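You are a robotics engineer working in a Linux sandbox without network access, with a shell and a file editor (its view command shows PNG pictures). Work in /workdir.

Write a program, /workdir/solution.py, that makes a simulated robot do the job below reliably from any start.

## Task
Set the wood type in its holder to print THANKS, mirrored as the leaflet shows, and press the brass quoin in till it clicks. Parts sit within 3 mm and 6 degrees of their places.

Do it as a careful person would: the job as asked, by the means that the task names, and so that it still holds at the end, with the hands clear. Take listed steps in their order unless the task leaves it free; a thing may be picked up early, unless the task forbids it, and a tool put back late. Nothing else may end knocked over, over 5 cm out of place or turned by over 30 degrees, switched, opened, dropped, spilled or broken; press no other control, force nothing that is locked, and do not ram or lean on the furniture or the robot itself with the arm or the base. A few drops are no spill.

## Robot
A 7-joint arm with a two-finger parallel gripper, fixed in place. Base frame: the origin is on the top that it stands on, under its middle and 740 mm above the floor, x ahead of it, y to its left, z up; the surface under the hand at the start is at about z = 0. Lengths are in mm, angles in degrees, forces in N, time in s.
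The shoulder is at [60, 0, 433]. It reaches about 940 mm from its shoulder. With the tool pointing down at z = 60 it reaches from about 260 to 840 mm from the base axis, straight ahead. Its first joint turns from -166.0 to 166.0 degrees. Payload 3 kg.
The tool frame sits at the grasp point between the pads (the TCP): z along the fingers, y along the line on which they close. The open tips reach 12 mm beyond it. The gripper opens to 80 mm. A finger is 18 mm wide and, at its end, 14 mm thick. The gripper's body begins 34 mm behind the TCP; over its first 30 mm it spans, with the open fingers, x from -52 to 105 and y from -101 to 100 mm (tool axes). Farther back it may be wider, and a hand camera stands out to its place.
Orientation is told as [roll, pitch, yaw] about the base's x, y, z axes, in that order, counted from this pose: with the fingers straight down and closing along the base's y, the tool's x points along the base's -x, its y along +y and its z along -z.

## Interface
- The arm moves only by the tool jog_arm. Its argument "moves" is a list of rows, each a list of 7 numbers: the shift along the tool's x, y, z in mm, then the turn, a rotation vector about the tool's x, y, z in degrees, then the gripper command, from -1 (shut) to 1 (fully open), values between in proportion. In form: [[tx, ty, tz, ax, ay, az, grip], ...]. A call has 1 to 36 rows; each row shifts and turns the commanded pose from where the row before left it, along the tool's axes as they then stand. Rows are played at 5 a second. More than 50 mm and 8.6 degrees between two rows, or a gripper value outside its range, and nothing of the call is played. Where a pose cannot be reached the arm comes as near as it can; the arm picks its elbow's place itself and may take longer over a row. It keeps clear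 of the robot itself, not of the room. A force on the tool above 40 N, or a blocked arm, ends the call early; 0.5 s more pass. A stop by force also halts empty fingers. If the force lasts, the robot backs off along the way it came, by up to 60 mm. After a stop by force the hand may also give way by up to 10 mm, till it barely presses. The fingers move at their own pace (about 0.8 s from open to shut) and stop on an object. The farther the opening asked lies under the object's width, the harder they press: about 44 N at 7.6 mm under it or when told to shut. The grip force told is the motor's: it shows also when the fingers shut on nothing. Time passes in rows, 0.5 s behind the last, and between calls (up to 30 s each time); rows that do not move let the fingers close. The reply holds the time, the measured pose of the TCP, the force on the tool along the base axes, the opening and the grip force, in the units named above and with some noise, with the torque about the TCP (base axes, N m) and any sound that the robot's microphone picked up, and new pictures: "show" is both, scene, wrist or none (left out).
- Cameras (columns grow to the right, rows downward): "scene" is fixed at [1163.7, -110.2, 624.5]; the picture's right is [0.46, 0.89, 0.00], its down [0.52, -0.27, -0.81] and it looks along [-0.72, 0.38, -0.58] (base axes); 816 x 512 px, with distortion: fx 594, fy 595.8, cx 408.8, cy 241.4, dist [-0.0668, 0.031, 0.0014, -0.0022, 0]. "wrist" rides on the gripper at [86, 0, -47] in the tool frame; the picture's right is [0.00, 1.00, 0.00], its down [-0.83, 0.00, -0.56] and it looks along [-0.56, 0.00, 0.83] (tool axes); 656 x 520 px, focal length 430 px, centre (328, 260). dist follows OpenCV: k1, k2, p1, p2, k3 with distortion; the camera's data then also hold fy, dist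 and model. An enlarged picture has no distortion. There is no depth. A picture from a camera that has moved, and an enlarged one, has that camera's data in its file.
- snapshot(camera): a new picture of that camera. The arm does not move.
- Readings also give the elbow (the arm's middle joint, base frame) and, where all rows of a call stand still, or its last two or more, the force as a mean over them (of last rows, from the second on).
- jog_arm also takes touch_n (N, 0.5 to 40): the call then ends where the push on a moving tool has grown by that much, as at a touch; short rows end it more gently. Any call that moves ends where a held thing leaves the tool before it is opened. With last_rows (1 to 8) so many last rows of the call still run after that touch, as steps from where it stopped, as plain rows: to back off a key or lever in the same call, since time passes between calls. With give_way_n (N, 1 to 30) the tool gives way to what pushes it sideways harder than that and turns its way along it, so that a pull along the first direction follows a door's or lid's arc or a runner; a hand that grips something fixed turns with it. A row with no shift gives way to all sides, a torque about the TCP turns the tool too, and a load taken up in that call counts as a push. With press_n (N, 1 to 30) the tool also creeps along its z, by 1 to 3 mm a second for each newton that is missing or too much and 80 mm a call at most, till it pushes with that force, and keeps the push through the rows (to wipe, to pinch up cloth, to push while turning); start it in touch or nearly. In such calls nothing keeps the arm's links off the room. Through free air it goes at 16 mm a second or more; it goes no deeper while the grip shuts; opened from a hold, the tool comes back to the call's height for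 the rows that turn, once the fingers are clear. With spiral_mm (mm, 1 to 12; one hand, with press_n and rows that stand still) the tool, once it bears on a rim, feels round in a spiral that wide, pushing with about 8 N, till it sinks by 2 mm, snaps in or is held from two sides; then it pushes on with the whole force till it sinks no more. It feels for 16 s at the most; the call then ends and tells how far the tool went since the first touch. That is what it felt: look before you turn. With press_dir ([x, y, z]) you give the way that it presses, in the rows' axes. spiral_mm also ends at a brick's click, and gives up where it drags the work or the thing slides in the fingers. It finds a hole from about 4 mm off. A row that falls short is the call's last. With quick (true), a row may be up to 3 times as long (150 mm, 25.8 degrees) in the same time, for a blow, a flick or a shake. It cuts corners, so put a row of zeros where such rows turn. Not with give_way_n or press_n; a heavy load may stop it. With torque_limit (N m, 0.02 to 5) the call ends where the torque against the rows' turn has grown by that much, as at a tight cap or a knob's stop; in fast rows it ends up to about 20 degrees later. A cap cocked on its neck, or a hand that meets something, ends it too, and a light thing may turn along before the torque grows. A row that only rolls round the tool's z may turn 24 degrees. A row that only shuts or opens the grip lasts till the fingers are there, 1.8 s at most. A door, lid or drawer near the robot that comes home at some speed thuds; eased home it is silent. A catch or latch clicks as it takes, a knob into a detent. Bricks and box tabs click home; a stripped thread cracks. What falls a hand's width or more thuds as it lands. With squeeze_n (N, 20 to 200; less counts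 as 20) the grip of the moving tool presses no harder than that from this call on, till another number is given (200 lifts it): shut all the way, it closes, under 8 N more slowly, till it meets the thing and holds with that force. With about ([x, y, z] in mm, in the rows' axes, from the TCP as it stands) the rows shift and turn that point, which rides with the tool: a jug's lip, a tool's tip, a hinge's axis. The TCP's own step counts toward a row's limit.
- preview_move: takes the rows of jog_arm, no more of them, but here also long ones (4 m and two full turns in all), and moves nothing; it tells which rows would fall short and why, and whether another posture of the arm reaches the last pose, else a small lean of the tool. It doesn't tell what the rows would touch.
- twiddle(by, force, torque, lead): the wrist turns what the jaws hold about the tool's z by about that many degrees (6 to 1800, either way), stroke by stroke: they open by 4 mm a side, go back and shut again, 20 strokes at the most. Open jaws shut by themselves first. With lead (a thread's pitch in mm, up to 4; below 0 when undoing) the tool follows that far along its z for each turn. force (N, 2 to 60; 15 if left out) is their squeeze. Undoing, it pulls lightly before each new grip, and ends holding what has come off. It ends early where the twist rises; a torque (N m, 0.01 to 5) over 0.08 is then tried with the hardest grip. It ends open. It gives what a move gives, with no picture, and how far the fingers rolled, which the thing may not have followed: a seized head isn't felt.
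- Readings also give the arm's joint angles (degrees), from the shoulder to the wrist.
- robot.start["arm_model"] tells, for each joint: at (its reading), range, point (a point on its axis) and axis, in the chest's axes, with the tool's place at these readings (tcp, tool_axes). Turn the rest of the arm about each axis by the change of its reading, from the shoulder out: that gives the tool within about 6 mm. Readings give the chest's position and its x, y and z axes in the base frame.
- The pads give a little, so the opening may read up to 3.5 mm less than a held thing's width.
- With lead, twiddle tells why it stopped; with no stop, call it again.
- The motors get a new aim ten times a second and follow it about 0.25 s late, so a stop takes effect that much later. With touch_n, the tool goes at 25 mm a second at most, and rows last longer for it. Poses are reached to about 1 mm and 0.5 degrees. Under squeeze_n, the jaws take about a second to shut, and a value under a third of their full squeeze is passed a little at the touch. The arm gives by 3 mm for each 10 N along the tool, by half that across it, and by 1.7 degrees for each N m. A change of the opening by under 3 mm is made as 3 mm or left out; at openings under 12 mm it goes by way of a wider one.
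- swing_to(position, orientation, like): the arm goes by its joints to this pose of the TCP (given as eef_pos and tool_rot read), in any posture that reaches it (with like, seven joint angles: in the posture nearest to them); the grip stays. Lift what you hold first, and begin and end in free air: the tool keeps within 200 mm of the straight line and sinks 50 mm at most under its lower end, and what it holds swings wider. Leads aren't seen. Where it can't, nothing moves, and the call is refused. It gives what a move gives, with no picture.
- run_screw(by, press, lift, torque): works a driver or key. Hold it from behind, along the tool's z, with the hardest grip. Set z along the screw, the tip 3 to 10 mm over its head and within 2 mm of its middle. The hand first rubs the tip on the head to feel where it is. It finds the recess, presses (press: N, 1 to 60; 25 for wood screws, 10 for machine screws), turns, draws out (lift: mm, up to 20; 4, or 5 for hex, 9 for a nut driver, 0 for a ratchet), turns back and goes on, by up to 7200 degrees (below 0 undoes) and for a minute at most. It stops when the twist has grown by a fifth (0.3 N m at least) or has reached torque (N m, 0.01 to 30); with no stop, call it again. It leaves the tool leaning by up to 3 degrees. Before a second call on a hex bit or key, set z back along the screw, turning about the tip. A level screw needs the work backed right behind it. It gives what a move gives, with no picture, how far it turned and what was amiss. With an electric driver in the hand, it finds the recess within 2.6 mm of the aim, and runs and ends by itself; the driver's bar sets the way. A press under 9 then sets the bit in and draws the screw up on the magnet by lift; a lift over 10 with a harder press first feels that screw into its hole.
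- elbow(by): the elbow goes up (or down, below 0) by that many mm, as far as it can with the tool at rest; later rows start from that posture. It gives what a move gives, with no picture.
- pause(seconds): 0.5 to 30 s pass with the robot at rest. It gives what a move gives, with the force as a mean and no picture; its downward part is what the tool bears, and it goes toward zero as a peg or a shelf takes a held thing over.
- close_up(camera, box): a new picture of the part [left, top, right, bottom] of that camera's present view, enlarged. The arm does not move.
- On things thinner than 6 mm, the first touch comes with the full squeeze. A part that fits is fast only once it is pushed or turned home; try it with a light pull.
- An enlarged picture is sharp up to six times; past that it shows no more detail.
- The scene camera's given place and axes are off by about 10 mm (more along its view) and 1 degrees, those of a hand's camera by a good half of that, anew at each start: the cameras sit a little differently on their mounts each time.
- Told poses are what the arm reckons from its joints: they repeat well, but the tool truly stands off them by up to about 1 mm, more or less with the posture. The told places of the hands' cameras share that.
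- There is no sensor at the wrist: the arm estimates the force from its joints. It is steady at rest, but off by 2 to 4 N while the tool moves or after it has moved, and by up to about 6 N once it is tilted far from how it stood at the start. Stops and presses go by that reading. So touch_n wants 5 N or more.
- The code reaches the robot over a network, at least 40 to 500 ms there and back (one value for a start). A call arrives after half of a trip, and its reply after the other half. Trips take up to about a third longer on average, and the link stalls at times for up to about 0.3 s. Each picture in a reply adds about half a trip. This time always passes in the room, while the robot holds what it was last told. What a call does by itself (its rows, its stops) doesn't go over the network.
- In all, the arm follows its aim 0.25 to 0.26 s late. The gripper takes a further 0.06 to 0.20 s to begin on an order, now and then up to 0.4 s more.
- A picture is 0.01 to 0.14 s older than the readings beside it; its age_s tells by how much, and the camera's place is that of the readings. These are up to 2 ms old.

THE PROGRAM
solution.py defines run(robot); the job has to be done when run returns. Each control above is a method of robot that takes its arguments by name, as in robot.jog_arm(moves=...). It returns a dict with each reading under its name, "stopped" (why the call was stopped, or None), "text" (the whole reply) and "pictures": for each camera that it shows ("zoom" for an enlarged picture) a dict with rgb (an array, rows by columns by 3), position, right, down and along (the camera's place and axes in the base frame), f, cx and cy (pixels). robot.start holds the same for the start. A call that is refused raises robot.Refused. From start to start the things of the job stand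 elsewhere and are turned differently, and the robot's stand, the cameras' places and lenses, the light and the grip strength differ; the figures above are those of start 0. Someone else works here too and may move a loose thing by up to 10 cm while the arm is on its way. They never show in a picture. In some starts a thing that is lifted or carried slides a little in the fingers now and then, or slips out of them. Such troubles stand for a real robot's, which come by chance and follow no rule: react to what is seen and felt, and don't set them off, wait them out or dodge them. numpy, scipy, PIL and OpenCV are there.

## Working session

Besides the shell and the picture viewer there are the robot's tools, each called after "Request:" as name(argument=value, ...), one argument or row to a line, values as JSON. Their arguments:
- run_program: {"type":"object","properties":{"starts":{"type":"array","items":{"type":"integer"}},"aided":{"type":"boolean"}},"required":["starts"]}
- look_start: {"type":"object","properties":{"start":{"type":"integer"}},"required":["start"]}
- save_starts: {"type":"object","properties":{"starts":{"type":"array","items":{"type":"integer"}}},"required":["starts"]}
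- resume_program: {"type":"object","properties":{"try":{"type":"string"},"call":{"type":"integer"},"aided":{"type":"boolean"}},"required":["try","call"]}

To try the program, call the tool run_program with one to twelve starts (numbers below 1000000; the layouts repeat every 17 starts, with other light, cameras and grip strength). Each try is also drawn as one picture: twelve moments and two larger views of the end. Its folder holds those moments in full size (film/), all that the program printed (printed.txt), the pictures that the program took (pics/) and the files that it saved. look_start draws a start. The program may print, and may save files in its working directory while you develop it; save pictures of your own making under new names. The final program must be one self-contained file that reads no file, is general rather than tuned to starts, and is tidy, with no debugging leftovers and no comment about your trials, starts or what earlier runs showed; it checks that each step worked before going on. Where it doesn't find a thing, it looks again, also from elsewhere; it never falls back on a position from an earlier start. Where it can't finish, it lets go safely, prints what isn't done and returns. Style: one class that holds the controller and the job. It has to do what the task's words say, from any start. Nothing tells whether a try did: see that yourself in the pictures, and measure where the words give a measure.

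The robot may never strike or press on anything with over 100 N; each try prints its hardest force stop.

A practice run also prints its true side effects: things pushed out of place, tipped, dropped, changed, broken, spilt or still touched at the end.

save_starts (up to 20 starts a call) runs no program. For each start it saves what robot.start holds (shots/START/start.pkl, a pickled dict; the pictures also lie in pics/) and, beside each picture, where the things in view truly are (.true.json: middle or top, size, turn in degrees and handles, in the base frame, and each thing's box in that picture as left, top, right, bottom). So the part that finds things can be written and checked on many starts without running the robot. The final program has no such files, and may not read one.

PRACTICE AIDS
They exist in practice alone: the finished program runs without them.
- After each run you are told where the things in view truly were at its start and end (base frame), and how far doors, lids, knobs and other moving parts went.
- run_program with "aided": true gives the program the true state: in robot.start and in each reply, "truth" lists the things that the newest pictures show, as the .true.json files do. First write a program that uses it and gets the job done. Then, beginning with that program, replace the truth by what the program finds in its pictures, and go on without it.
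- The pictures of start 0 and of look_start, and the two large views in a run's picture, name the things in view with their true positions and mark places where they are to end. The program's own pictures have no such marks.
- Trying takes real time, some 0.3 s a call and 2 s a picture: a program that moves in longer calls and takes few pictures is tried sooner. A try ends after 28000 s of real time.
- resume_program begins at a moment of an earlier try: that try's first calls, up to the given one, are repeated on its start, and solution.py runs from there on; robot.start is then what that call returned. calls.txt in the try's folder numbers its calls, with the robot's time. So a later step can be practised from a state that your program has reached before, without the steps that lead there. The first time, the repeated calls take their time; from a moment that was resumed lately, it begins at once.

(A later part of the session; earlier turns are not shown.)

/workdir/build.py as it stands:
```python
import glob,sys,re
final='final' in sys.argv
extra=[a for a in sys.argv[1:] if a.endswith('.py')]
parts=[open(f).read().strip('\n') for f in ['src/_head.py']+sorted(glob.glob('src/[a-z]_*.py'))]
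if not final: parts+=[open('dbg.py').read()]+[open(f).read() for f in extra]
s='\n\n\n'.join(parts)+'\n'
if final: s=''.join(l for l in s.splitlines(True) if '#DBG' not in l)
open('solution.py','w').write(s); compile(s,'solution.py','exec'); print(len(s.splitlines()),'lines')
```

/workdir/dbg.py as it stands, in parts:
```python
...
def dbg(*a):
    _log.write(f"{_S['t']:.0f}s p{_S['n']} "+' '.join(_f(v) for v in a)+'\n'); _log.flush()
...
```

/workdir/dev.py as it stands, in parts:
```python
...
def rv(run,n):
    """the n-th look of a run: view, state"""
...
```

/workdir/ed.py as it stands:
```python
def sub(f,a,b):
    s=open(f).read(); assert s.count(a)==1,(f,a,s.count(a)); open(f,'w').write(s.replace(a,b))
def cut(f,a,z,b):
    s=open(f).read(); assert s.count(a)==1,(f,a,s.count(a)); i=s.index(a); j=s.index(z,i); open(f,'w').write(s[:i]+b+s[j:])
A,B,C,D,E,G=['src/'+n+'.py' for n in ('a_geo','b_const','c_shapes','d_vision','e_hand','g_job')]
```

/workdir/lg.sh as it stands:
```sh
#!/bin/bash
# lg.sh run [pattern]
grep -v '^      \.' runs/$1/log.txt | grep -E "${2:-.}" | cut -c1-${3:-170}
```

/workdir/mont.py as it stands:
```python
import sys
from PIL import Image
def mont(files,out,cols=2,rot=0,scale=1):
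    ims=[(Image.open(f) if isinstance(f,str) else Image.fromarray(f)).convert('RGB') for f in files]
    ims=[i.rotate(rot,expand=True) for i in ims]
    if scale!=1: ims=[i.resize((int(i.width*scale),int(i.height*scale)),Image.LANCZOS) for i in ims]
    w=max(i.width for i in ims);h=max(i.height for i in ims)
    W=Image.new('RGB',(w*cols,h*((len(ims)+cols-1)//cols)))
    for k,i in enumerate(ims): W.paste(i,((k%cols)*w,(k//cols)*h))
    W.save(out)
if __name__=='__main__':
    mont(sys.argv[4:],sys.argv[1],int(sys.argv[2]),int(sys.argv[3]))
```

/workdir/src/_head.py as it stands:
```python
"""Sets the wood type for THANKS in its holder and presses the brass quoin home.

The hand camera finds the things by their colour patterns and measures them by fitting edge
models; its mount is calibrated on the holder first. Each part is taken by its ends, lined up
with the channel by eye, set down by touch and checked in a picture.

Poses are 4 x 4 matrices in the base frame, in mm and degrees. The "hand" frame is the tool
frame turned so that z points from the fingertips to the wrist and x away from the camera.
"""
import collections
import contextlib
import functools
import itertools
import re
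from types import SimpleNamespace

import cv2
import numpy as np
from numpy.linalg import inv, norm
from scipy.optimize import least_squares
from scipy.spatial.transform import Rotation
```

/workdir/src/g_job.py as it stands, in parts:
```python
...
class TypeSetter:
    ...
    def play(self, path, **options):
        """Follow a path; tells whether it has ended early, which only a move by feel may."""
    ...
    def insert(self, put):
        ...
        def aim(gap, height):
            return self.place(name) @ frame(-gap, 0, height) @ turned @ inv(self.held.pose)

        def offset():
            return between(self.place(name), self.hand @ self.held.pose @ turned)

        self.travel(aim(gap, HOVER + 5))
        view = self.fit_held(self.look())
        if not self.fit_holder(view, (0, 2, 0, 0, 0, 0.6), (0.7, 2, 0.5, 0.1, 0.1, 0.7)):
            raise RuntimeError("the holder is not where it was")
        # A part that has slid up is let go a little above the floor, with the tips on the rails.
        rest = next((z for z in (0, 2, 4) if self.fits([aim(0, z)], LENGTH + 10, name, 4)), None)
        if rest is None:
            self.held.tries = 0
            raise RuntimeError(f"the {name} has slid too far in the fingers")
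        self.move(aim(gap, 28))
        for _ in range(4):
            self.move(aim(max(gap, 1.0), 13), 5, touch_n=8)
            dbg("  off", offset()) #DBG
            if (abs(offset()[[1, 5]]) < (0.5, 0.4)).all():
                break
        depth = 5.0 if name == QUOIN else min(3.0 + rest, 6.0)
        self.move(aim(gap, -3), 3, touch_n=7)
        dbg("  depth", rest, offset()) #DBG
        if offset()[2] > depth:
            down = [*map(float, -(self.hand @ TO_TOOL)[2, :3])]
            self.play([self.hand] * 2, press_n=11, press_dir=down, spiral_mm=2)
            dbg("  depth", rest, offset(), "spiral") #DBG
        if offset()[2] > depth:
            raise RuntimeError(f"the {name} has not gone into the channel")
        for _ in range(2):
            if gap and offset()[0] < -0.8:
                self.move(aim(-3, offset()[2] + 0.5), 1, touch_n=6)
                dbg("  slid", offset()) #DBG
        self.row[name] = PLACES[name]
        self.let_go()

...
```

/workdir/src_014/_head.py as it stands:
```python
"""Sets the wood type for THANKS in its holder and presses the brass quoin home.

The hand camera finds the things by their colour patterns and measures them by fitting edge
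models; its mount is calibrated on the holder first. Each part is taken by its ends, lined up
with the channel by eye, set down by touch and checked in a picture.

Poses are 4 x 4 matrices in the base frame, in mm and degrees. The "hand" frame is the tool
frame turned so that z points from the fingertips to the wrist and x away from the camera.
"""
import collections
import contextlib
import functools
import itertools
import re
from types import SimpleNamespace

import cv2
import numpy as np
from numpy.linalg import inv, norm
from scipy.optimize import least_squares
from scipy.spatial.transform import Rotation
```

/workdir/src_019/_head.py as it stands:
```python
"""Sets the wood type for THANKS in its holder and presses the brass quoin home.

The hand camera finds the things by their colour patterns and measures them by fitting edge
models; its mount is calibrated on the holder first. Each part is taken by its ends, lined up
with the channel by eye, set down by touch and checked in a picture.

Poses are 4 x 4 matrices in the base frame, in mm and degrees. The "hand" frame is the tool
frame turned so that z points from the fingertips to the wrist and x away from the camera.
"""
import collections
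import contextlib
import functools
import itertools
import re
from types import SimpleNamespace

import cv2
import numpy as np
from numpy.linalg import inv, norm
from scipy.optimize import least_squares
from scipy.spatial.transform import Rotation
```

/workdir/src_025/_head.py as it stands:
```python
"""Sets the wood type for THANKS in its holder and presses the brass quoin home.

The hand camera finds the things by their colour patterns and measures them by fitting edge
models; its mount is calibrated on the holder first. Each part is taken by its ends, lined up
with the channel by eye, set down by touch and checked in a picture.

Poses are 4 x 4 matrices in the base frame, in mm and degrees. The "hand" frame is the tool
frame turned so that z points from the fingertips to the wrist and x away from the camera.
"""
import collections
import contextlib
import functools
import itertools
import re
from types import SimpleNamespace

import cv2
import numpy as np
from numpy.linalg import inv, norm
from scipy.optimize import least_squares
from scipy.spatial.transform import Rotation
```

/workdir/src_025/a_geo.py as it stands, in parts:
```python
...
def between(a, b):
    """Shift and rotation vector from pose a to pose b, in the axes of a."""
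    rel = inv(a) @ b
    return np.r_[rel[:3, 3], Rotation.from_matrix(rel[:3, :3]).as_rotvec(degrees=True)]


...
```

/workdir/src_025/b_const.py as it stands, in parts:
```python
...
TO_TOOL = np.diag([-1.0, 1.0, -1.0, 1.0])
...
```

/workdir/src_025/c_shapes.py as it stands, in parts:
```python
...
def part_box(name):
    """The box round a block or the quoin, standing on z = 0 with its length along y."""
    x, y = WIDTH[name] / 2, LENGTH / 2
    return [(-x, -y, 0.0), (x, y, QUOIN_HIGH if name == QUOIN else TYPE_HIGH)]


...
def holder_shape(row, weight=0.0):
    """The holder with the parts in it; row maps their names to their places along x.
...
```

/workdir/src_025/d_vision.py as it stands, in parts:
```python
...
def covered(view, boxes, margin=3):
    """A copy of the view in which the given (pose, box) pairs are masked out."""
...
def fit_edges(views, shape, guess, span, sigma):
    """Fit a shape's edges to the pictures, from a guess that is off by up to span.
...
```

Request:
run_program(
  starts=[416,418,410,412,414,415,417,419,420,422,424],
)

```text
start 416: the program ran to its end; ended at 828 s after 490 calls; force stops 0; side effects: none; picture: runs/028_start416/film.png
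truly, at the start (base frame, mm): iron type holder middle [494.0, 231.0, 11.0], turned -87.0 degrees; letter t block middle [214.0, 276.0, 18.0], turned -2.0 degrees; letter h block middle [651.0, 271.0, 18.0], turned 0.0 degrees; letter a block middle [227.0, 360.0, 18.0], turned -13.0 degrees; letter n block middle [154.0, 372.0, 18.0], turned -3.0 degrees; letter k block middle [660.0, 357.0, 18.0], turned -7.0 degrees; letter s block middle [747.0, 267.0, 18.0], turned -5.0 degrees; brass quoin middle [700.0, 299.0, 17.0], turned -2.0 degrees
truly, at the end (base frame, mm): iron type holder middle [494.0, 231.0, 11.0], turned -87.0 degrees; letter t block middle [497.0, 154.0, 24.0], turned -87.0 degrees; letter h block middle [496.0, 180.0, 24.0], turned -87.0 degrees; letter a block middle [495.0, 209.0, 24.0], turned -87.0 degrees; letter n block middle [493.0, 238.0, 24.0], turned -87.0 degrees; letter k block middle [492.0, 265.0, 24.0], turned -87.0 degrees; letter s block middle [490.0, 290.0, 24.0], turned -87.0 degrees; brass quoin middle [489.0, 312.0, 23.0], turned -88.0 degrees; quoin tray middle [701.0, 311.0, 8.0], turned -2.0 degrees; wood type leaflet middle [437.0, 560.0, 133.0], turned 1.0 degrees; letter y block middle [742.0, 355.0, 18.0], turned 1.0 degrees; wood type tray middle [186.0, 323.0, 8.0], turned -7.0 degrees; letter e block middle [141.0, 288.0, 18.0], turned -10.0 degrees
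drop T holder
Setback: the T is not in the fingers any more.
drop K holder
Setback: the K is not in the fingers any more.
drop quoin way
Setback: the quoin is not in the fingers any more.
Setback: the quoin is not in the fingers any more.
THANKS is set and the quoin has clicked.

start 418: the program ran to its end; ended at 874 s after 494 calls; force stops 0; side effects: none; picture: runs/028_start418/film.png
truly, at the start (base frame, mm): iron type holder middle [522.0, 288.0, 11.0], turned 150.0 degrees; letter t block middle [307.0, 240.0, 18.0], turned 37.0 degrees; letter h block middle [748.0, 212.0, 18.0], turned 7.0 degrees; letter n block middle [199.0, 276.0, 18.0], turned 36.0 degrees; letter k block middle [747.0, 299.0, 18.0], turned 0.0 degrees; letter s block middle [844.0, 220.0, 18.0], turned 2.0 degrees; brass quoin middle [794.0, 246.0, 17.0], turned 5.0 degrees; wood type leaflet middle [494.0, 512.0, 133.0], turned 0.0 degrees; letter e block middle [242.0, 203.0, 18.0], turned 29.0 degrees; wood type tray middle [255.0, 258.0, 8.0], turned 32.0 degrees; quoin tray middle [793.0, 258.0, 8.0], turned 5.0 degrees; letter y block middle [829.0, 307.0, 18.0], turned 8.0 degrees
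truly, at the end (base frame, mm): iron type holder middle [522.0, 288.0, 11.0], turned 150.0 degrees; letter t block middle [456.0, 326.0, 24.0], turned 150.0 degrees; letter h block middle [478.0, 313.0, 24.0], turned -30.0 degrees; letter a block middle [503.0, 299.0, 24.0], turned 150.0 degrees; letter n block middle [528.0, 284.0, 24.0], turned -30.0 degrees; letter k block middle [551.0, 271.0, 24.0], turned 150.0 degrees; letter s block middle [573.0, 258.0, 24.0], turned -31.0 degrees; brass quoin middle [592.0, 247.0, 23.0], turned -30.0 degrees; wood type leaflet middle [494.0, 512.0, 133.0], turned 0.0 degrees; wood type tray middle [255.0, 258.0, 8.0], turned 32.0 degrees; letter e block middle [242.0, 203.0, 18.0], turned 29.0 degrees; quoin tray middle [793.0, 258.0, 8.0], turned 5.0 degrees; letter y block middle [829.0, 307.0, 18.0], turned 8.0 degrees
drop T early
Setback: the T is not in the fingers any more.
Setback: the T is not where it was.
Setback: the T is not where it was.
Setback: the T is not in the fingers any more.
Setback: the T is not in the fingers any more.
drop H tray
Setback: the H is not in the fingers any more.
drop quoin holder
Setback: the quoin is not in the fingers any more.
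THANKS is set and the quoin has clicked.

start 410: the program ran to its end; ended at 669 s after 411 calls; force stops 0; side effects: none; picture: runs/028_start410/film.png
truly, at the start (base frame, mm): iron type holder middle [501.0, -200.0, 11.0], turned 28.0 degrees; letter t block middle [387.0, -71.0, 18.0], turned -17.0 degrees; letter h block middle [606.0, -322.0, 18.0], turned -46.0 degrees; letter a block middle [420.0, 7.0, 18.0], turned -28.0 degrees; letter n block middle [352.0, 38.0, 18.0], turned -18.0 degrees; letter k block middle [674.0, -268.0, 18.0], turned -53.0 degrees; letter s block middle [670.0, -393.0, 18.0], turned -51.0 degrees; brass quoin middle [660.0, -338.0, 17.0], turned -48.0 degrees; letter e block middle [319.0, -41.0, 18.0], turned -25.0 degrees; wood type tray middle [371.0, -18.0, 8.0], turned -22.0 degrees; quoin tray middle [669.0, -330.0, 8.0], turned -48.0 degrees; wood type leaflet middle [651.0, 57.0, 133.0], turned -44.0 degrees; letter y block middle [730.0, -328.0, 18.0], turned -45.0 degrees
truly, at the end (base frame, mm): iron type holder middle [501.0, -200.0, 11.0], turned 28.0 degrees; letter t block middle [568.0, -164.0, 24.0], turned 28.0 degrees; letter h block middle [546.0, -176.0, 24.0], turned 28.0 degrees; letter a block middle [520.0, -190.0, 24.0], turned 28.0 degrees; letter n block middle [495.0, -203.0, 24.0], turned 28.0 degrees; letter k block middle [470.0, -215.0, 24.0], turned 28.0 degrees; letter s block middle [448.0, -227.0, 24.0], turned 28.0 degrees; brass quoin middle [429.0, -237.0, 23.0], turned 28.0 degrees; quoin tray middle [669.0, -330.0, 8.0], turned -48.0 degrees; wood type leaflet middle [651.0, 57.0, 133.0], turned -44.0 degrees; wood type tray middle [371.0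, -18.0, 8.0], turned -22.0 degrees; letter y block middle [730.0, -328.0, 18.0], turned -45.0 degrees; letter e block middle [319.0, -41.0, 18.0], turned -25.0 degrees
drop T holder
Setback: the T is not in the fingers any more.
drop S holder
Setback: the S is not in the fingers any more.
drop quoin early
Setback: the quoin is not in the fingers any more.
Setback: the quoin is not in the fingers any more.
THANKS is set and the quoin has clicked.

start 412: the program ran to its end; ended at 781 s after 502 calls; force stops 0; side effects: none; picture: runs/028_start412/film.png
truly, at the start (base frame, mm): iron type holder middle [467.0, 336.0, 11.0], turned -173.0 degrees; letter t block middle [251.0, 275.0, 18.0], turned 26.0 degrees; letter h block middle [694.0, 234.0, 18.0], turned 8.0 degrees; letter a block middle [223.0, 355.0, 18.0], turned 15.0 degrees; letter n block middle [153.0, 331.0, 18.0], turned 25.0 degrees; letter k block middle [690.0, 322.0, 18.0], turned 1.0 degrees; letter s block middle [789.0, 245.0, 18.0], turned 3.0 degrees; brass quoin middle [738.0, 269.0, 17.0], turned 6.0 degrees
truly, at the end (base frame, mm): iron type holder middle [467.0, 336.0, 11.0], turned -173.0 degrees; letter t block middle [390.0, 327.0, 24.0], turned -173.0 degrees; letter h block middle [416.0, 330.0, 24.0], turned -173.0 degrees; letter a block middle [445.0, 333.0, 24.0], turned -173.0 degrees; letter n block middle [473.0, 337.0, 24.0], turned 7.0 degrees; letter k block middle [500.0, 340.0, 24.0], turned -173.0 degrees; letter s block middle [526.0, 343.0, 24.0], turned 7.0 degrees; brass quoin middle [547.0, 345.0, 23.0], turned -173.0 degrees; wood type leaflet middle [454.0, 543.0, 133.0], turned -1.0 degrees; wood type tray middle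 [204.0, 303.0, 8.0], turned 21.0 degrees; letter e block middle [181.0, 251.0, 18.0], turned 18.0 degrees; quoin tray middle [737.0, 281.0, 8.0], turned 6.0 degrees; letter y block middle [772.0, 331.0, 18.0], turned 9.0 degrees
drop H tray
Setback: the H is not in the fingers any more.
drop A tray
Setback: the A is not in the fingers any more.
Setback: the arm falls short of the A.
Setback: the arm falls short of the A.
drop quoin tray
Setback: the quoin is not in the fingers any more.
THANKS is set and the quoin has clicked.

start 414: the program ran to its end; ended at 649 s after 403 calls; force stops 0; side effects: none; picture: runs/028_start414/film.png
truly, at the start (base frame, mm): iron type holder middle [512.0, 268.0, 11.0], turned -69.0 degrees; letter t block middle [336.0, 257.0, 18.0], turned 27.0 degrees; letter h block middle [685.0, 201.0, 18.0], turned 11.0 degrees; letter a block middle [307.0, 336.0, 18.0], turned 16.0 degrees; letter n block middle [237.0, 312.0, 18.0], turned 26.0 degrees; letter k block middle [677.0, 288.0, 18.0], turned 4.0 degrees; letter s block middle [779.0, 216.0, 18.0], turned 6.0 degrees; brass quoin middle [727.0, 238.0, 17.0], turned 9.0 degrees; wood type tray middle [289.0, 284.0, 8.0], turned 22.0 degrees; letter e block middle [266.0, 232.0, 18.0], turned 19.0 degrees; wood type leaflet middle [479.0, 540.0, 133.0], turned 1.0 degrees
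truly, at the end (base frame, mm): iron type holder middle [512.0, 268.0, 11.0], turned -69.0 degrees; letter t block middle [539.0, 196.0, 24.0], turned -69.0 degrees; letter h block middle [530.0, 221.0, 24.0], turned 111.0 degrees; letter a block middle [520.0, 247.0, 24.0], turned -69.0 degrees; letter n block middle [509.0, 274.0, 24.0], turned -69.0 degrees; letter k block middle [500.0, 300.0, 24.0], turned -69.0 degrees; letter s block middle [491.0, 324.0, 24.0], turned -69.0 degrees; brass quoin middle [483.0, 344.0, 23.0], turned -69.0 degrees; quoin tray middle [725.0, 250.0, 8.0], turned 9.0 degrees; letter y block middle [757.0, 302.0, 18.0], turned 12.0 degrees; wood type tray middle [289.0, 284.0, 8.0], turned 22.0 degrees; letter e block middle [262.0, 230.0, 18.0], turned 15.0 degrees; wood type leaflet middle [479.0, 540.0, 133.0], turned 1.0 degrees
drop H early
Setback: the H is not in the fingers any more.
drop N way
Setback: the N is not in the fingers any more.
drop quoin early
Setback: the quoin is not in the fingers any more.
THANKS is set and the quoin has clicked.

start 415: the program ran to its end; ended at 780 s after 518 calls; force stops 0; side effects: none; picture: runs/028_start415/film.png
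truly, at the start (base frame, mm): iron type holder middle [597.0, -159.0, 11.0], turned -150.0 degrees; letter t block middle [338.0, -75.0, 18.0], turned -32.0 degrees; letter h block middle [668.0, -368.0, 18.0], turned -43.0 degrees; letter a block middle [391.0, -8.0, 18.0], turned -43.0 degrees; letter n block middle [333.0, 39.0, 18.0], turned -33.0 degrees; letter k block middle [734.0, -311.0, 18.0], turned -50.0 degrees; letter s block middle [736.0, -436.0, 18.0], turned -48.0 degrees; brass quoin middle [723.0, -381.0, 17.0], turned -45.0 degrees; wood type tray middle [337.0, -20.0, 8.0], turned -37.0 degrees; letter e block middle [281.0, -28.0, 18.0], turned -40.0 degrees; wood type leaflet middle [742.0, 49.0, 133.0], turned -43.0 degrees
truly, at the end (base frame, mm): iron type holder middle [597.0, -159.0, 11.0], turned -150.0 degrees; letter t block middle [531.0, -198.0, 24.0], turned -150.0 degrees; letter h block middle [553.0, -185.0, 24.0], turned -150.0 degrees; letter a block middle [578.0, -171.0, 24.0], turned -150.0 degrees; letter n block middle [603.0, -156.0, 24.0], turned 30.0 degrees; letter k block middle [627.0, -143.0, 24.0], turned -150.0 degrees; letter s block middle [649.0, -130.0, 24.0], turned 30.0 degrees; brass quoin middle [668.0, -119.0, 23.0], turned -150.0 degrees; wood type leaflet middle [742.0, 49.0, 133.0], turned -43.0 degrees; quoin tray middle [732.0, -373.0, 8.0], turned -45.0 degrees; letter y block middle [793.0, -369.0, 18.0], turned -42.0 degrees; wood type tray middle [337.0, -20.0, 8.0], turned -37.0 degrees; letter e block middle [281.0, -28.0, 18.0], turned -40.0 degrees
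Setback: the T is not where it was.
drop H tray
Setback: the H is not in the fingers any more.
drop S early
Setback: the S is not in the fingers any more.
drop quoin holder
Setback: the quoin is not in the fingers any more.
THANKS is set and the quoin has clicked.

start 417: the program ran to its end; ended at 859 s after 523 calls; force stops 0; side effects: none; picture: runs/028_start417/film.png
truly, at the start (base frame, mm): iron type holder middle [503.0, 341.0, 11.0], turned -66.0 degrees; letter t block middle [604.0, 532.0, 18.0], turned -127.0 degrees; letter h block middle [354.0, 248.0, 18.0], turned -141.0 degrees; letter a block middle [666.0, 474.0, 18.0], turned -138.0 degrees; letter n block middle [718.0, 526.0, 18.0], turned -128.0 degrees; letter k block middle [402.0, 174.0, 18.0], turned -148.0 degrees; letter s block middle [278.0, 190.0, 18.0], turned -146.0 degrees; brass quoin middle [334.0, 195.0, 17.0], turned -143.0 degrees
truly, at the end (base frame, mm): iron type holder middle [504.0, 341.0, 11.0], turned -66.0 degrees; letter t block middle [535.0, 271.0, 24.0], turned -66.0 degrees; letter h block middle [525.0, 295.0, 24.0], turned -66.0 degrees; letter a block middle [513.0, 321.0, 24.0], turned -66.0 degrees; letter n block middle [501.0, 347.0, 24.0], turned 114.0 degrees; letter k block middle [490.0, 372.0, 24.0], turned -66.0 degrees; letter s block middle [479.0, 396.0, 24.0], turned -66.0 degrees; brass quoin middle [470.0, 415.0, 23.0], turned 114.0 degrees; wood type tray middle [659.0, 529.0, 8.0], turned -132.0 degrees; quoin tray middle [341.0, 185.0, 8.0], turned -143.0 degrees; wood type leaflet middle [708.0, 200.0, 133.0], turned -130.0 degrees; letter e block middle [656.0, 585.0, 18.0], turned -135.0 degrees
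drop H holder
Setback: the H is not in the fingers any more.
drop A tray
Setback: the A is not in the fingers any more.
Setback: the quoin is not in the fingers any more.
drop quoin holder
Setback: the quoin is not in the fingers any more.
Setback: the quoin is not in its place.
Setback: the quoin is not in the fingers any more.
THANKS is set and the quoin has clicked.

start 419: the program ran to its end; ended at 775 s after 439 calls; force stops 0; side effects: none; picture: runs/028_start419/film.png
truly, at the start (base frame, mm): iron type holder middle [478.0, 299.0, 11.0], turned -95.0 degrees; letter t block middle [278.0, 183.0, 18.0], turned -28.0 degrees; letter h block middle [690.0, 244.0, 18.0], turned 1.0 degrees; letter a block middle [325.0, 254.0, 18.0], turned -39.0 degrees; letter n block middle [265.0, 296.0, 18.0], turned -29.0 degrees; letter k block middle [698.0, 331.0, 18.0], turned -6.0 degrees; letter s block middle [786.0, 242.0, 18.0], turned -4.0 degrees; brass quoin middle [739.0, 273.0, 17.0], turned -1.0 degrees; wood type leaflet middle [506.0, 534.0, 133.0], turned -3.0 degrees; letter e block middle [217.0, 226.0, 18.0], turned -36.0 degrees; wood type tray middle [272.0, 238.0, 8.0], turned -33.0 degrees
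truly, at the end (base frame, mm): iron type holder middle [477.0, 299.0, 11.0], turned -96.0 degrees; letter t block middle [470.0, 222.0, 24.0], turned -95.0 degrees; letter h block middle [473.0, 248.0, 24.0], turned 85.0 degrees; letter a block middle [475.0, 276.0, 24.0], turned -95.0 degrees; letter n block middle [478.0, 305.0, 24.0], turned -95.0 degrees; letter k block middle [481.0, 333.0, 24.0], turned -95.0 degrees; letter s block middle [483.0, 358.0, 24.0], turned 84.0 degrees; brass quoin middle [485.0, 379.0, 23.0], turned 84.0 degrees; wood type leaflet middle [506.0, 534.0, 133.0], turned -3.0 degrees; wood type tray middle [272.0, 238.0, 8.0], turned -33.0 degrees; quoin tray middle [739.0, 285.0, 8.0], turned -1.0 degrees; letter e block middle [217.0, 226.0, 18.0], turned -36.0 degrees; letter y block middle [780.0, 330.0, 18.0], turned 2.0 degrees
drop T tray
Setback: the T is not in the fingers any more.
Setback: the holder is not where it was.
Setback: the holder is not where it was.
drop K holder
Setback: the K is not in the fingers any more.
Setback: there is no room for the fingers at the K.
drop quoin early
Setback: the quoin is not in the fingers any more.
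Setback: the quoin is not in the fingers any more.
THANKS is set and the quoin has clicked.

start 420: the program ran to its end; ended at 586 s after 382 calls; force stops 0; side effects: none; picture: runs/028_start420/film.png
truly, at the start (base frame, mm): iron type holder middle [429.0, -155.0, 11.0], turned -116.0 degrees; letter t block middle [261.0, -51.0, 18.0], turned -44.0 degrees; letter h block middle [551.0, -338.0, 18.0], turned -47.0 degrees; letter a block middle [327.0, 3.0, 18.0], turned -55.0 degrees; letter n block middle [281.0, 61.0, 18.0], turned -45.0 degrees; letter k block middle [621.0, -286.0, 18.0], turned -54.0 degrees; letter s block middle [614.0, -411.0, 18.0], turned -52.0 degrees; brass quoin middle [605.0, -355.0, 17.0], turned -49.0 degrees; wood type leaflet middle [594.0, 122.0, 133.0], turned -42.0 degrees; wood type tray middle [271.0, 3.0, 8.0], turned -49.0 degrees; letter e block middle [215.0, 7.0, 18.0], turned -52.0 degrees
truly, at the end (base frame, mm): iron type holder middle [428.0, -155.0, 11.0], turned -116.0 degrees; letter t block middle [395.0, -224.0, 24.0], turned -116.0 degrees; letter h block middle [406.0, -201.0, 24.0], turned -116.0 degrees; letter a block middle [419.0, -175.0, 24.0], turned -116.0 degrees; letter n block middle [431.0, -149.0, 24.0], turned -116.0 degrees; letter k block middle [443.0, -125.0, 24.0], turned -116.0 degrees; letter s block middle [455.0, -102.0, 24.0], turned -116.0 degrees; brass quoin middle [464.0, -82.0, 23.0], turned -116.0 degrees; wood type tray middle [271.0, 3.0, 8.0], turned -49.0 degrees; quoin tray middle [615.0, -347.0, 8.0], turned -49.0 degrees; letter e block middle [215.0, 7.0, 18.0], turned -52.0 degrees; letter y block middle [676.0, -347.0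, 18.0], turned -46.0 degrees; wood type leaflet middle [594.0, 122.0, 133.0], turned -42.0 degrees
drop T tray
Setback: the T is not in the fingers any more.
drop N holder
Setback: the N is not in the fingers any more.
Setback: the K is not in the fingers any more.
drop quoin way
Setback: the quoin is not in the fingers any more.
THANKS is set and the quoin has clicked.

start 422: the program ran to its end; ended at 1115 s after 614 calls; force stops 0; side effects: none; picture: runs/028_start422/film.png
truly, at the start (base frame, mm): iron type holder middle [515.0, 220.0, 11.0], turned -9.0 degrees; letter t block middle [656.0, 422.0, 18.0], turned -104.0 degrees; letter h block middle [331.0, 109.0, 18.0], turned -124.0 degrees; letter a block middle [736.0, 393.0, 18.0], turned -115.0 degrees; letter n block middle [762.0, 462.0, 18.0], turned -105.0 degrees; letter k block middle [397.0, 53.0, 18.0], turned -131.0 degrees; letter s block middle [274.0, 32.0, 18.0], turned -129.0 degrees; brass quoin middle [327.0, 53.0, 17.0], turned -126.0 degrees; wood type leaflet middle [709.0, 33.0, 133.0], turned -137.0 degrees; quoin tray middle [336.0, 46.0, 8.0], turned -126.0 degrees; letter y block middle [350.0, -14.0, 18.0], turned -123.0 degrees
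truly, at the end (base frame, mm): iron type holder middle [515.0, 219.0, 11.0], turned -8.0 degrees; letter t block middle [591.0, 209.0, 24.0], turned -8.0 degrees; letter h block middle [565.0, 212.0, 24.0], turned 172.0 degrees; letter a block middle [537.0, 216.0, 24.0], turned -8.0 degrees; letter n block middle [509.0, 220.0, 24.0], turned -8.0 degrees; letter k block middle [481.0, 224.0, 24.0], turned -8.0 degrees; letter s block middle [456.0, 227.0, 24.0], turned 172.0 degrees; brass quoin middle [435.0, 231.0, 23.0], turned 172.0 degrees; quoin tray middle [336.0, 46.0, 8.0], turned -126.0 degrees; letter y block middle [350.0, -14.0, 18.0], turned -123.0 degrees; wood type leaflet middle [709.0, 33.0, 133.0], turned -137.0 degrees; wood type tray middle [708.0, 440.0, 8.0], turned -109.0 degrees; letter e block middle [683.0, 491.0, 18.0], turned -112.0 degrees
Setback: the T is not where it was.
drop N holder
Setback: the N is not in the fingers any more.
Setback: the holder is not where it was.
drop K early
Setback: the K is not in the fingers any more.
drop quoin early
Setback: the quoin is not in the fingers any more.
THANKS is set and the quoin has clicked.

start 424: the program ran to its end; ended at 791 s after 476 calls; force stops 0; side effects: none; picture: runs/028_start424/film.png
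truly, at the start (base frame, mm): iron type holder middle [564.0, 268.0, 11.0], turned -87.0 degrees; letter t block middle [275.0, 221.0, 18.0], turned -17.0 degrees; letter h block middle [696.0, 280.0, 18.0], turned -8.0 degrees; letter a block middle [309.0, 299.0, 18.0], turned -28.0 degrees; letter n block middle [241.0, 330.0, 18.0], turned -18.0 degrees; letter k block middle [717.0, 364.0, 18.0], turned -15.0 degrees; letter s block middle [790.0, 263.0, 18.0], turned -13.0 degrees; brass quoin middle [748.0, 301.0, 17.0], turned -10.0 degrees
truly, at the end (base frame, mm): iron type holder middle [564.0, 268.0, 11.0], turned -87.0 degrees; letter t block middle [568.0, 191.0, 24.0], turned -87.0 degrees; letter h block middle [567.0, 217.0, 24.0], turned -87.0 degrees; letter a block middle [565.0, 245.0, 24.0], turned -87.0 degrees; letter n block middle [564.0, 274.0, 24.0], turned -87.0 degrees; letter k block middle [563.0, 301.0, 24.0], turned -87.0 degrees; letter s block middle [561.0, 327.0, 24.0], turned -87.0 degrees; brass quoin middle [560.0, 349.0, 23.0], turned -87.0 degrees; quoin tray middle [751.0, 313.0, 8.0], turned -10.0 degrees; wood type leaflet middle [503.0, 554.0, 133.0], turned -1.0 degrees; letter y block middle [798.0, 351.0, 18.0], turned -7.0 degrees; wood type tray middle [260.0, 274.0, 8.0], turned -22.0 degrees; letter e block middle [208.0, 252.0, 18.0], turned -25.0 degrees
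Setback: the T is not where it was.
drop H early
Setback: the H is not in the fingers any more.
drop K way
Setback: the K is not in the fingers any more.
drop quoin way
Setback: the quoin is not in the fingers any more.
THANKS is set and the quoin has clicked.
```

```bash
cd /workdir; for r in 028_start419 028_start422; do echo == $r; ./lg.sh $r '.' 150 | grep -B4 -A3 'SETBACK the holder' | grep -v ' row '; done; for r in runs/028_start*; do echo -n "$r spirals: "; grep -c 'spiral' $r/log.txt; done | tr '\n' ' '; grep -h -B1 'spiral$' runs/02[78]_start*/log.txt | grep -v '^--' | cut -c1-60,150-260 | grep -o "first touch.*\]}\|depth.*" | paste - - | cut -c1-120
```

```text
== 028_start419
222s p19   hover fit 0.96 178 [-0.3 0.3 0.7 -0.0 -0.1 0.1] <324.9 254.7 6.7 y-38.3> 0.09
226s p19   at pick [-0.6 -0.1 -0.2 -0.0 0.2 0.3]
234s p20   held fit 0.75 0.76 78 [-0.2 -0.2 -0.2 0.0 -1.5 0.0] [-0.2 -0.2 -0.2 0.0 -1.5 0.0]
234s p20   holder fit 0.50 376 [-0.6 -0.4 -0.3 -0.0 -0.0 0.1]
234s p20 SETBACK the holder is not where it was
238s p21   held fit 0.79 0.80 78 [-0.3 -0.0 -0.2 0.0 -1.5 0.0] [-0.3 -0.0 -0.3 0.0 -1.6 0.0]
238s p21   holder fit 0.47 361 [-0.2 -0.5 -0.3 -0.0 -0.0 0.1]
238s p21 SETBACK the holder is not where it was
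238s p21 set down A [590.7 274.2 22.8 90.0 1.0 0.0] 0.00
255s p22   holder 0.69 <477.6 301.1 0.0 y-95.0>
== 028_start422
430s p36   hover fit 0.92 178 [-0.7 -0.3 -1.4 0.0 -0.2 0.1] <523.6 332.9 0.6 y-30.3> 0.13
434s p36   at pick [0.5 0.1 0.2 -0.1 0.0 -0.1]
441s p37   held fit 0.83 0.83 89 [0.8 0.1 -0.0 0.0 -0.5 0.0] [0.8 0.1 -0.0 0.0 -0.5 0.0]
441s p37   holder fit 0.49 360 [0.1 0.6 -0.1 0.0 -0.0 0.1]
441s p37 SETBACK the holder is not where it was
445s p38   held fit 0.89 0.91 88 [0.7 -0.0 -0.1 0.0 -0.6 -0.0] [0.6 -0.1 -0.2 -0.0 -0.7 -0.0]
445s p38   holder fit 0.76 364 [-0.8 0.3 -0.2 0.0 -0.0 0.1]
449s p38   off [-3.3 -0.6 12.5 0.1 0.1 0.1]
runs/028_start410 spirals: 1 runs/028_start412 spirals: 0 runs/028_start414 spirals: 3 runs/028_start415 spirals: 0 runs/028_start416 spirals: 3 runs/028_start417 spirals: 1 runs/028_start418 spirals: 1 runs/028_start419 spirals: 2 runs/028_start420 spirals: 2 runs/028_start422 spirals: 3 runs/028_start424 spirals: 5 first touch': [-0.6, -0.5, -6.9]}	depth 0 [-3.2 -0.6 0.9 -0.4 -0.2 -0.5] spiral
first touch': [-0.7, -0.3, -6.6]}	depth 0 [-3.0 -0.8 0.3 -0.7 -0.5 -0.2] spiral
first touch': [-0.6, 0.6, -7.2]}	depth 0 [-3.7 -0.2 0.3 -0.1 -0.1 -0.2] spiral
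first touch': [-1.0, -1.2, -7.0]}	depth 0 [-2.7 -0.8 0.6 0.1 0.3 0.1] spiral
first touch': [-0.5, -0.4, -7.0]}	depth 0 [-3.3 -0.5 -0.1 -0.2 -0.1 -0.7] spiral
first touch': [-0.8, -0.4, -7.0]}	depth 0 [-3.3 -0.2 0.4 -0.5 0.4 0.0] spiral
first touch': [-1.0, -0.5, -7.2]}	depth 0 [-2.8 0.0 1.8 -0.1 0.5 0.3] spiral
first touch': [-0.9, -0.6, -6.6]}	depth 0 [-2.9 -0.8 0.5 -0.1 0.0 -0.4] spiral
first touch': [-0.4, 1.4, -6.5]}	depth 0 [-4.6 -0.9 1.1 -0.1 -0.1 0.2] spiral
first touch': [-1.0, -0.3, -7.1]}	depth 0 [-3.0 -0.7 0.5 0.5 -0.0 -0.4] spiral
depth 0 [-0.2 -2.1 1.0 0.5 0.4 -0.0] spiral	depth 0 [-4.9 -0.2 3.9 -0.1 -0.0 1.1] spiral
depth 0 [-2.3 -0.5 0.3 -0.4 0.3 -0.9] spiral	first touch': [-1.6, -0.5, 0.2]}
depth 0 [-3.5 -1.6 1.2 0.1 -0.1 -0.3] spiral	first touch': [-0.2, -0.2, -6.6]}
depth 0 [-3.5 0.0 0.7 -0.2 -0.0 0.1] spiral	first touch': [-0.1, 0.6, -6.3]}
depth 0 [-4.5 -0.1 0.5 -0.2 -0.0 0.5] spiral	first touch': [-0.4, -0.3, -6.6]}
depth 0 [-3.6 0.1 0.6 0.0 0.1 -0.0] spiral	first touch': [-0.4, 0.2, -7.2]}
depth 0 [-3.3 -0.2 -0.4 0.1 -0.0 -0.2] spiral	first touch': [-0.2, -0.2, -6.5]}
depth 0 [-3.0 -0.3 0.4 -0.3 -0.0 0.2] spiral	first touch': [0.5, -3.3, 0.0]}
depth 0 [-1.0 -0.4 0.5 0.5 -0.0 -0.2] spiral	first touch': [-0.4, -1.3, -6.7]}
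depth 0 [-2.8 -0.4 -0.5 0.1 0.0 0.3] spiral	depth 0 [-4.5 -1.2 0.1 -0.1 0.2 1.1] spiral
first touch': [-0.5, -1.1, -6.6]}	depth 0 [-2.8 -0.4 0.8 -0.0 -0.2 -0.2] spiral
depth 0 [-2.9 0.3 -0.2 -0.0 0.4 0.5] spiral	first touch': [-1.0, -0.9, -7.4]}
depth 0 [-3.4 -0.1 0.9 0.5 -0.1 -0.6] spiral	first touch': [-1.0, -0.4, 0.2]}
depth 0 [-3.1 0.3 -0.2 -0.7 0.2 0.2] spiral	first touch': [-1.6, -0.7, 0.1]}
depth 0 [-2.8 -1.1 -0.2 0.4 -0.5 0.3] spiral	first touch': [-0.2, 0.1, -6.3]}
depth 0 [-3.5 -0.4 0.2 -0.2 0.2 -0.0] spiral	first touch': [-1.0, 1.5, -0.1]}
depth 0 [-4.5 -1.3 0.7 0.4 -0.1 0.4] spiral	first touch': [-0.2, -0.6, 0.1]}
depth 0 [-3.3 -0.1 0.7 -0.4 0.3 -0.3] spiral	depth 0 [-6.2 -1.0 0.7 -0.3 0.0 -0.2] spiral
first touch': [-0.1, -0.3, -6.6]}	depth 0 [-2.6 -0.1 0.8 0.5 0.1 0.1] spiral
depth 0 [-8.9 -2.3 0.4 -0.5 -0.1 0.3] spiral	first touch': [-0.8, -0.6, -7.0]}
depth 0 [-3.1 -0.8 0.8 -0.0 -0.2 -0.0] spiral	first touch': [0.1, -0.2, -6.6]}
depth 0 [-3.6 -0.1 -0.9 -0.1 0.1 0.0] spiral	first touch': [-0.8, 0.1, -6.9]}
depth 0 [-3.6 -0.7 0.9 0.1 0.1 0.2] spiral	first touch': [-0.9, -0.9, -7.8]}
depth 0 [-2.5 -0.8 0.5 -0.3 -0.0 0.3] spiral	first touch': [0.0, -2.3, -0.2]}
depth 0 [-2.2 -0.3 0.4 -0.5 0.3 0.7] spiral	
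```

```bash
cd /workdir; grep -h 'holder fit' runs/02[5678]_start*/log.txt | awk '{print substr($5,1,3)}' | sort | uniq -c; python3 -c "
import cv2,numpy as np
ims=[cv2.resize(cv2.imread(f'runs/{r}/o{n:03d}.jpg'),(984,780)) for r,n in (('028_start419',20),('028_start422',37))]
cv2.imwrite('pics/m.png',np.hstack(ims))"; sed -n 1,310p src/d_vision.py | grep -n "def " 
```

```text
      2 0.4
      3 0.5
      7 0.6
    182 0.7
    436 0.8
    164 0.9
2:def make_view(picture, mount=np.eye(4)):
19:def project(view, points):
24:def covered(view, boxes, margin=3):
37:def without_brass(view):
43:def is_free(view, pixels):
49:def top_down(view, centre, half, cell, z):
59:def bare_spots(view, centre, radius, room):
75:def search(view, pattern, centre, radius, z=0.0, least=0.5):
93:    def rate(cells, yaw):
137:def probe_view(view, shape, pose, reach):
156:    def shift(step):
166:    def slopes(image):
180:def probe(views, shape, pose, reach):
187:def sweep_edges(views, shape, pose, span):
208:def fit_edges(views, shape, guess, span, sigma):
242:def fit_level(views, name, guess, shift, turn):
251:def fit_part(views, name, guess, shift, turn):
268:def fit_lump(view, name, point, heights):
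282:def fit_tipped(views, name, guesses):
295:def solve_mount(fits):
297:    def misses(x):
```

View /workdir/pics/m.png

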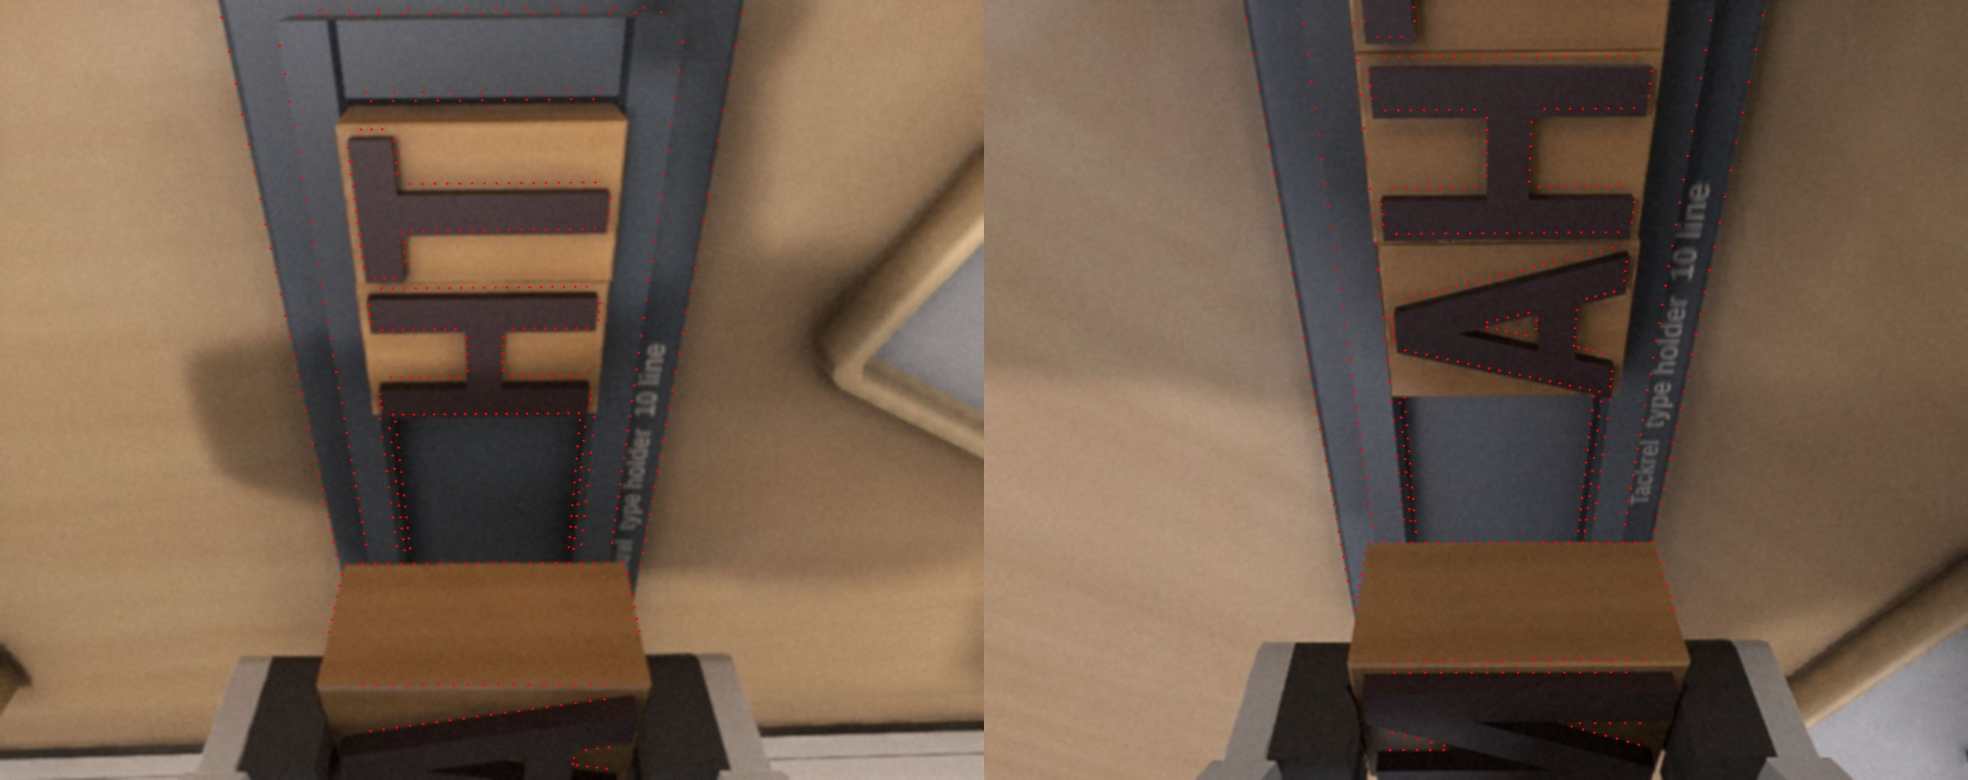

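```bash
cd /workdir; sed -n 185,240p src/d_vision.py; cat > t.py <<'EOF'
from dev import *
for r,n in (('028_start419',20),('028_start419',21),('028_start422',37),('028_start422',38)):
    v,st=rv(r,n); h=SimpleNamespace(**st.held)
    v=covered(v,[(st.hand@h.pose,part_box(h.name))],6)
    for span,sig in (((0,2,0,0,0,.6),(.7,2,.5,.1,.1,.7)),((2,2,0,0,0,.6),(.7,2,.5,.1,.1,.7)),((2,2,0,0,0,.6),(2,2,.5,.1,.1,.7))):
        f=fit_edges([v],holder_shape(st.row,1.0),st.holder,span,sig); print(r,n,round(f.support,2),between(st.holder,f.pose).round(2))
EOF
python3 t.py
```

```text
def sweep_edges(views, shape, pose, span):
    """The pose on a grid within span (shift and turn) whose edges lie best on the pictures'."""
    seen = probe(views, shape, pose, 1)
    if seen is None:
        return pose
    travel = np.sqrt((seen.moves ** 2).mean(axis=0)) * span
    reach = int(min(90, (abs(seen.moves) @ span).max() + 3))
    seen = probe(views, shape, pose, reach)
    step = 0.8
    while np.prod(2 * np.ceil(travel / step) + 1) > 25000:
        step *= 1.15
    axes = [np.linspace(-s, s, int(2 * np.ceil(t / step) + 1)) for s, t in zip(span, travel)]
    trials = np.stack(np.meshgrid(*axes), axis=-1).reshape(-1, 6)
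    gain = np.tanh(seen.strength / 0.12).astype(np.float32)
    gain = cv2.GaussianBlur(gain, (0, 1), 1.2 * step) * np.sqrt(seen.weight)[:, None]
    scores = np.zeros(len(trials))
    for row, move in zip(gain, seen.moves):
        scores += row[np.clip(2 * (trials @ move + reach) + 0.5, 0, len(row) - 1).astype(int)]
    return pose @ nudge(trials[scores.argmax()])


def fit_edges(views, shape, guess, span, sigma):
    """Fit a shape's edges to the pictures, from a guess that is off by up to span.

    sigma tells how far the guess is trusted. The result's support is the share of the
    visible edges that lie on edges of the pictures.
    """
    span, sigma = np.array(span, float), np.array(sigma, float)
    pose = guess
    for part in (1.0, 0.25) if span.any() else ():
        pose = sweep_edges(views, shape, pose, span * part)
    for reach in (5, 4, 3, 3, 2, 2, 2):
        seen = probe(views, shape, pose, reach)
        if seen is None:
            return SimpleNamespace(pose=guess, support=0.0, count=0)
        left, mid, right = seen.steepness[:, :-2], seen.steepness[:, 1:-1], seen.steepness[:, 2:]
        offsets, strength = np.arange(mid.shape[1]) * 0.5 - reach + 0.5, seen.strength[:, 1:-1]
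        merit = np.sqrt(strength) * np.exp(-(offsets / reach) ** 2) * (mid >= left) * (mid > right)
        at = np.arange(len(mid)), merit.argmax(axis=1)
        bend = np.minimum(left[at] - 2 * mid[at] + right[at], -1e-6)
        found = offsets[at[1]] + np.clip(0.25 * (left[at] - right[at]) / bend, -0.5, 0.5)
        clear = np.clip((strength[at] - 0.012) / 0.04, 0, 1) * (merit[at] > 0)
        drift, step = between(guess, pose), np.zeros(6)
        for _ in range(5):
            miss = found - seen.moves @ step
            weight = seen.weight * clear / (1 + (miss / (0.25 * reach)) ** 2) ** 2
            normal = seen.moves.T @ (seen.moves * weight[:, None]) + np.diag(sigma ** -2)
            step = np.linalg.solve(normal, seen.moves.T @ (weight * found) - drift / sigma ** 2)
        pose = pose @ nudge(step)
    support = np.average((abs(miss) < 1.0) * clear, weights=seen.weight)
    return SimpleNamespace(pose=pose, support=support, count=len(found), views=views, weight=weight,
                           points=seen.points, across=seen.across,
                           pixels=seen.pixels + found[:, None] * seen.across)

028_start419 20 0.49 [-0.58 -0.36 -0.31 -0.01 -0.01  0.11]
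028_start419 20 0.8 [-1.29 -0.38 -0.05  0.01 -0.05  0.11]
028_start419 20 0.8 [-1.33 -0.37 -0.1   0.   -0.03  0.1 ]
028_start419 21 0.47 [-0.22 -0.47 -0.27 -0.01 -0.    0.14]
028_start419 21 0.79 [-1.38 -0.44 -0.14  0.   -0.05  0.1 ]
028_start419 21 0.8 [-1.43 -0.44 -0.19  0.   -0.03  0.1 ]
028_start422 37 0.49 [ 0.14  0.61 -0.11  0.   -0.01  0.08]
028_start422 37 0.82 [-0.94  0.62 -0.19  0.   -0.04  0.07]
028_start422 37 0.82 [-0.95  0.62 -0.2   0.   -0.03  0.07]
028_start422 38 0.77 [-0.79  0.34 -0.23  0.   -0.02  0.05]
028_start422 38 0.76 [-0.79  0.34 -0.23  0.01 -0.02  0.06]
028_start422 38 0.77 [-0.81  0.34 -0.24  0.01 -0.01  0.05]
```

```bash
cd /workdir; cat > t.py <<'EOF'
from dev import *
import multiprocessing as mp
jobs=[]
for d in sorted(glob.glob('runs/028_start*')):
    for l in open(d+'/log.txt'):
        if 'held fit' in l: jobs.append((d[5:],int(l.split()[1][1:])))
def go(j):
    v,st=rv(*j); h=SimpleNamespace(**st.held)
    v=covered(v,[(st.hand@h.pose,part_box(h.name))],6)
    a,b=[fit_edges([v],holder_shape(st.row,1.0),st.holder,(x,2,0,0,0,.6),(.7,2,.5,.1,.1,.7)) for x in (0,2)]
    return j,h.name,a.support,b.support,between(a.pose,b.pose)
with mp.Pool(4) as p: R=p.map(go,jobs)
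print(len(R))
for j,n,a,b,d in R:
    if abs(d[:3]).max()>0.15 or abs(a-b)>0.05: print(j,n,round(a,2),round(b,2),d.round(2))
EOF
python3 t.py
```

```text
81
('028_start412', 73) quoin 0.78 0.76 [ 0.09 -0.02 -0.23 -0.    0.05 -0.01]
('028_start419', 17) H 0.62 0.77 [-1.6  -0.02  0.28 -0.   -0.04  0.06]
('028_start419', 20) A 0.49 0.8 [-0.72 -0.02  0.26  0.02 -0.04  0.  ]
('028_start419', 21) A 0.47 0.79 [-1.17  0.04  0.13  0.01 -0.05 -0.04]
('028_start419', 25) A 0.52 0.8 [-0.69  0.01  0.16  0.   -0.03 -0.02]
('028_start422', 37) N 0.49 0.82 [-1.07  0.01 -0.08 -0.   -0.03 -0.01]
```

```bash
cd /workdir; cat > x.py <<'EOF'
from ed import *
sub(G,'''(0, 2, 0, 0, 0, 0.6), (0.7, 2, 0.5, 0.1, 0.1, 0.7)''','''(2, 2, 0, 0, 0, 0.6), (0.7, 2, 0.5, 0.1, 0.1, 0.7)''')
sub(G,'''        if offset()[2] > depth:
            down = [*map(float, -(self.hand @ TO_TOOL)[2, :3])]
            self.play([self.hand] * 2, press_n=11, press_dir=down, spiral_mm=2)
            dbg("  depth", rest, offset(), "spiral") #DBG
''','''        # A part that bears on a rail is pressed down, and then felt into the channel.
        down = [*map(float, -(self.hand @ TO_TOOL)[2, :3])]
        for feel in ({}, {"spiral_mm": 2}):
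            if offset()[2] > depth:
                self.play([self.hand] * 6, press_n=11, press_dir=down, **feel)
                dbg("  depth", rest, offset(), "spiral" if feel else "press") #DBG
''')
EOF
python3 x.py; python3 build.py
```

```text
1489 lines
```

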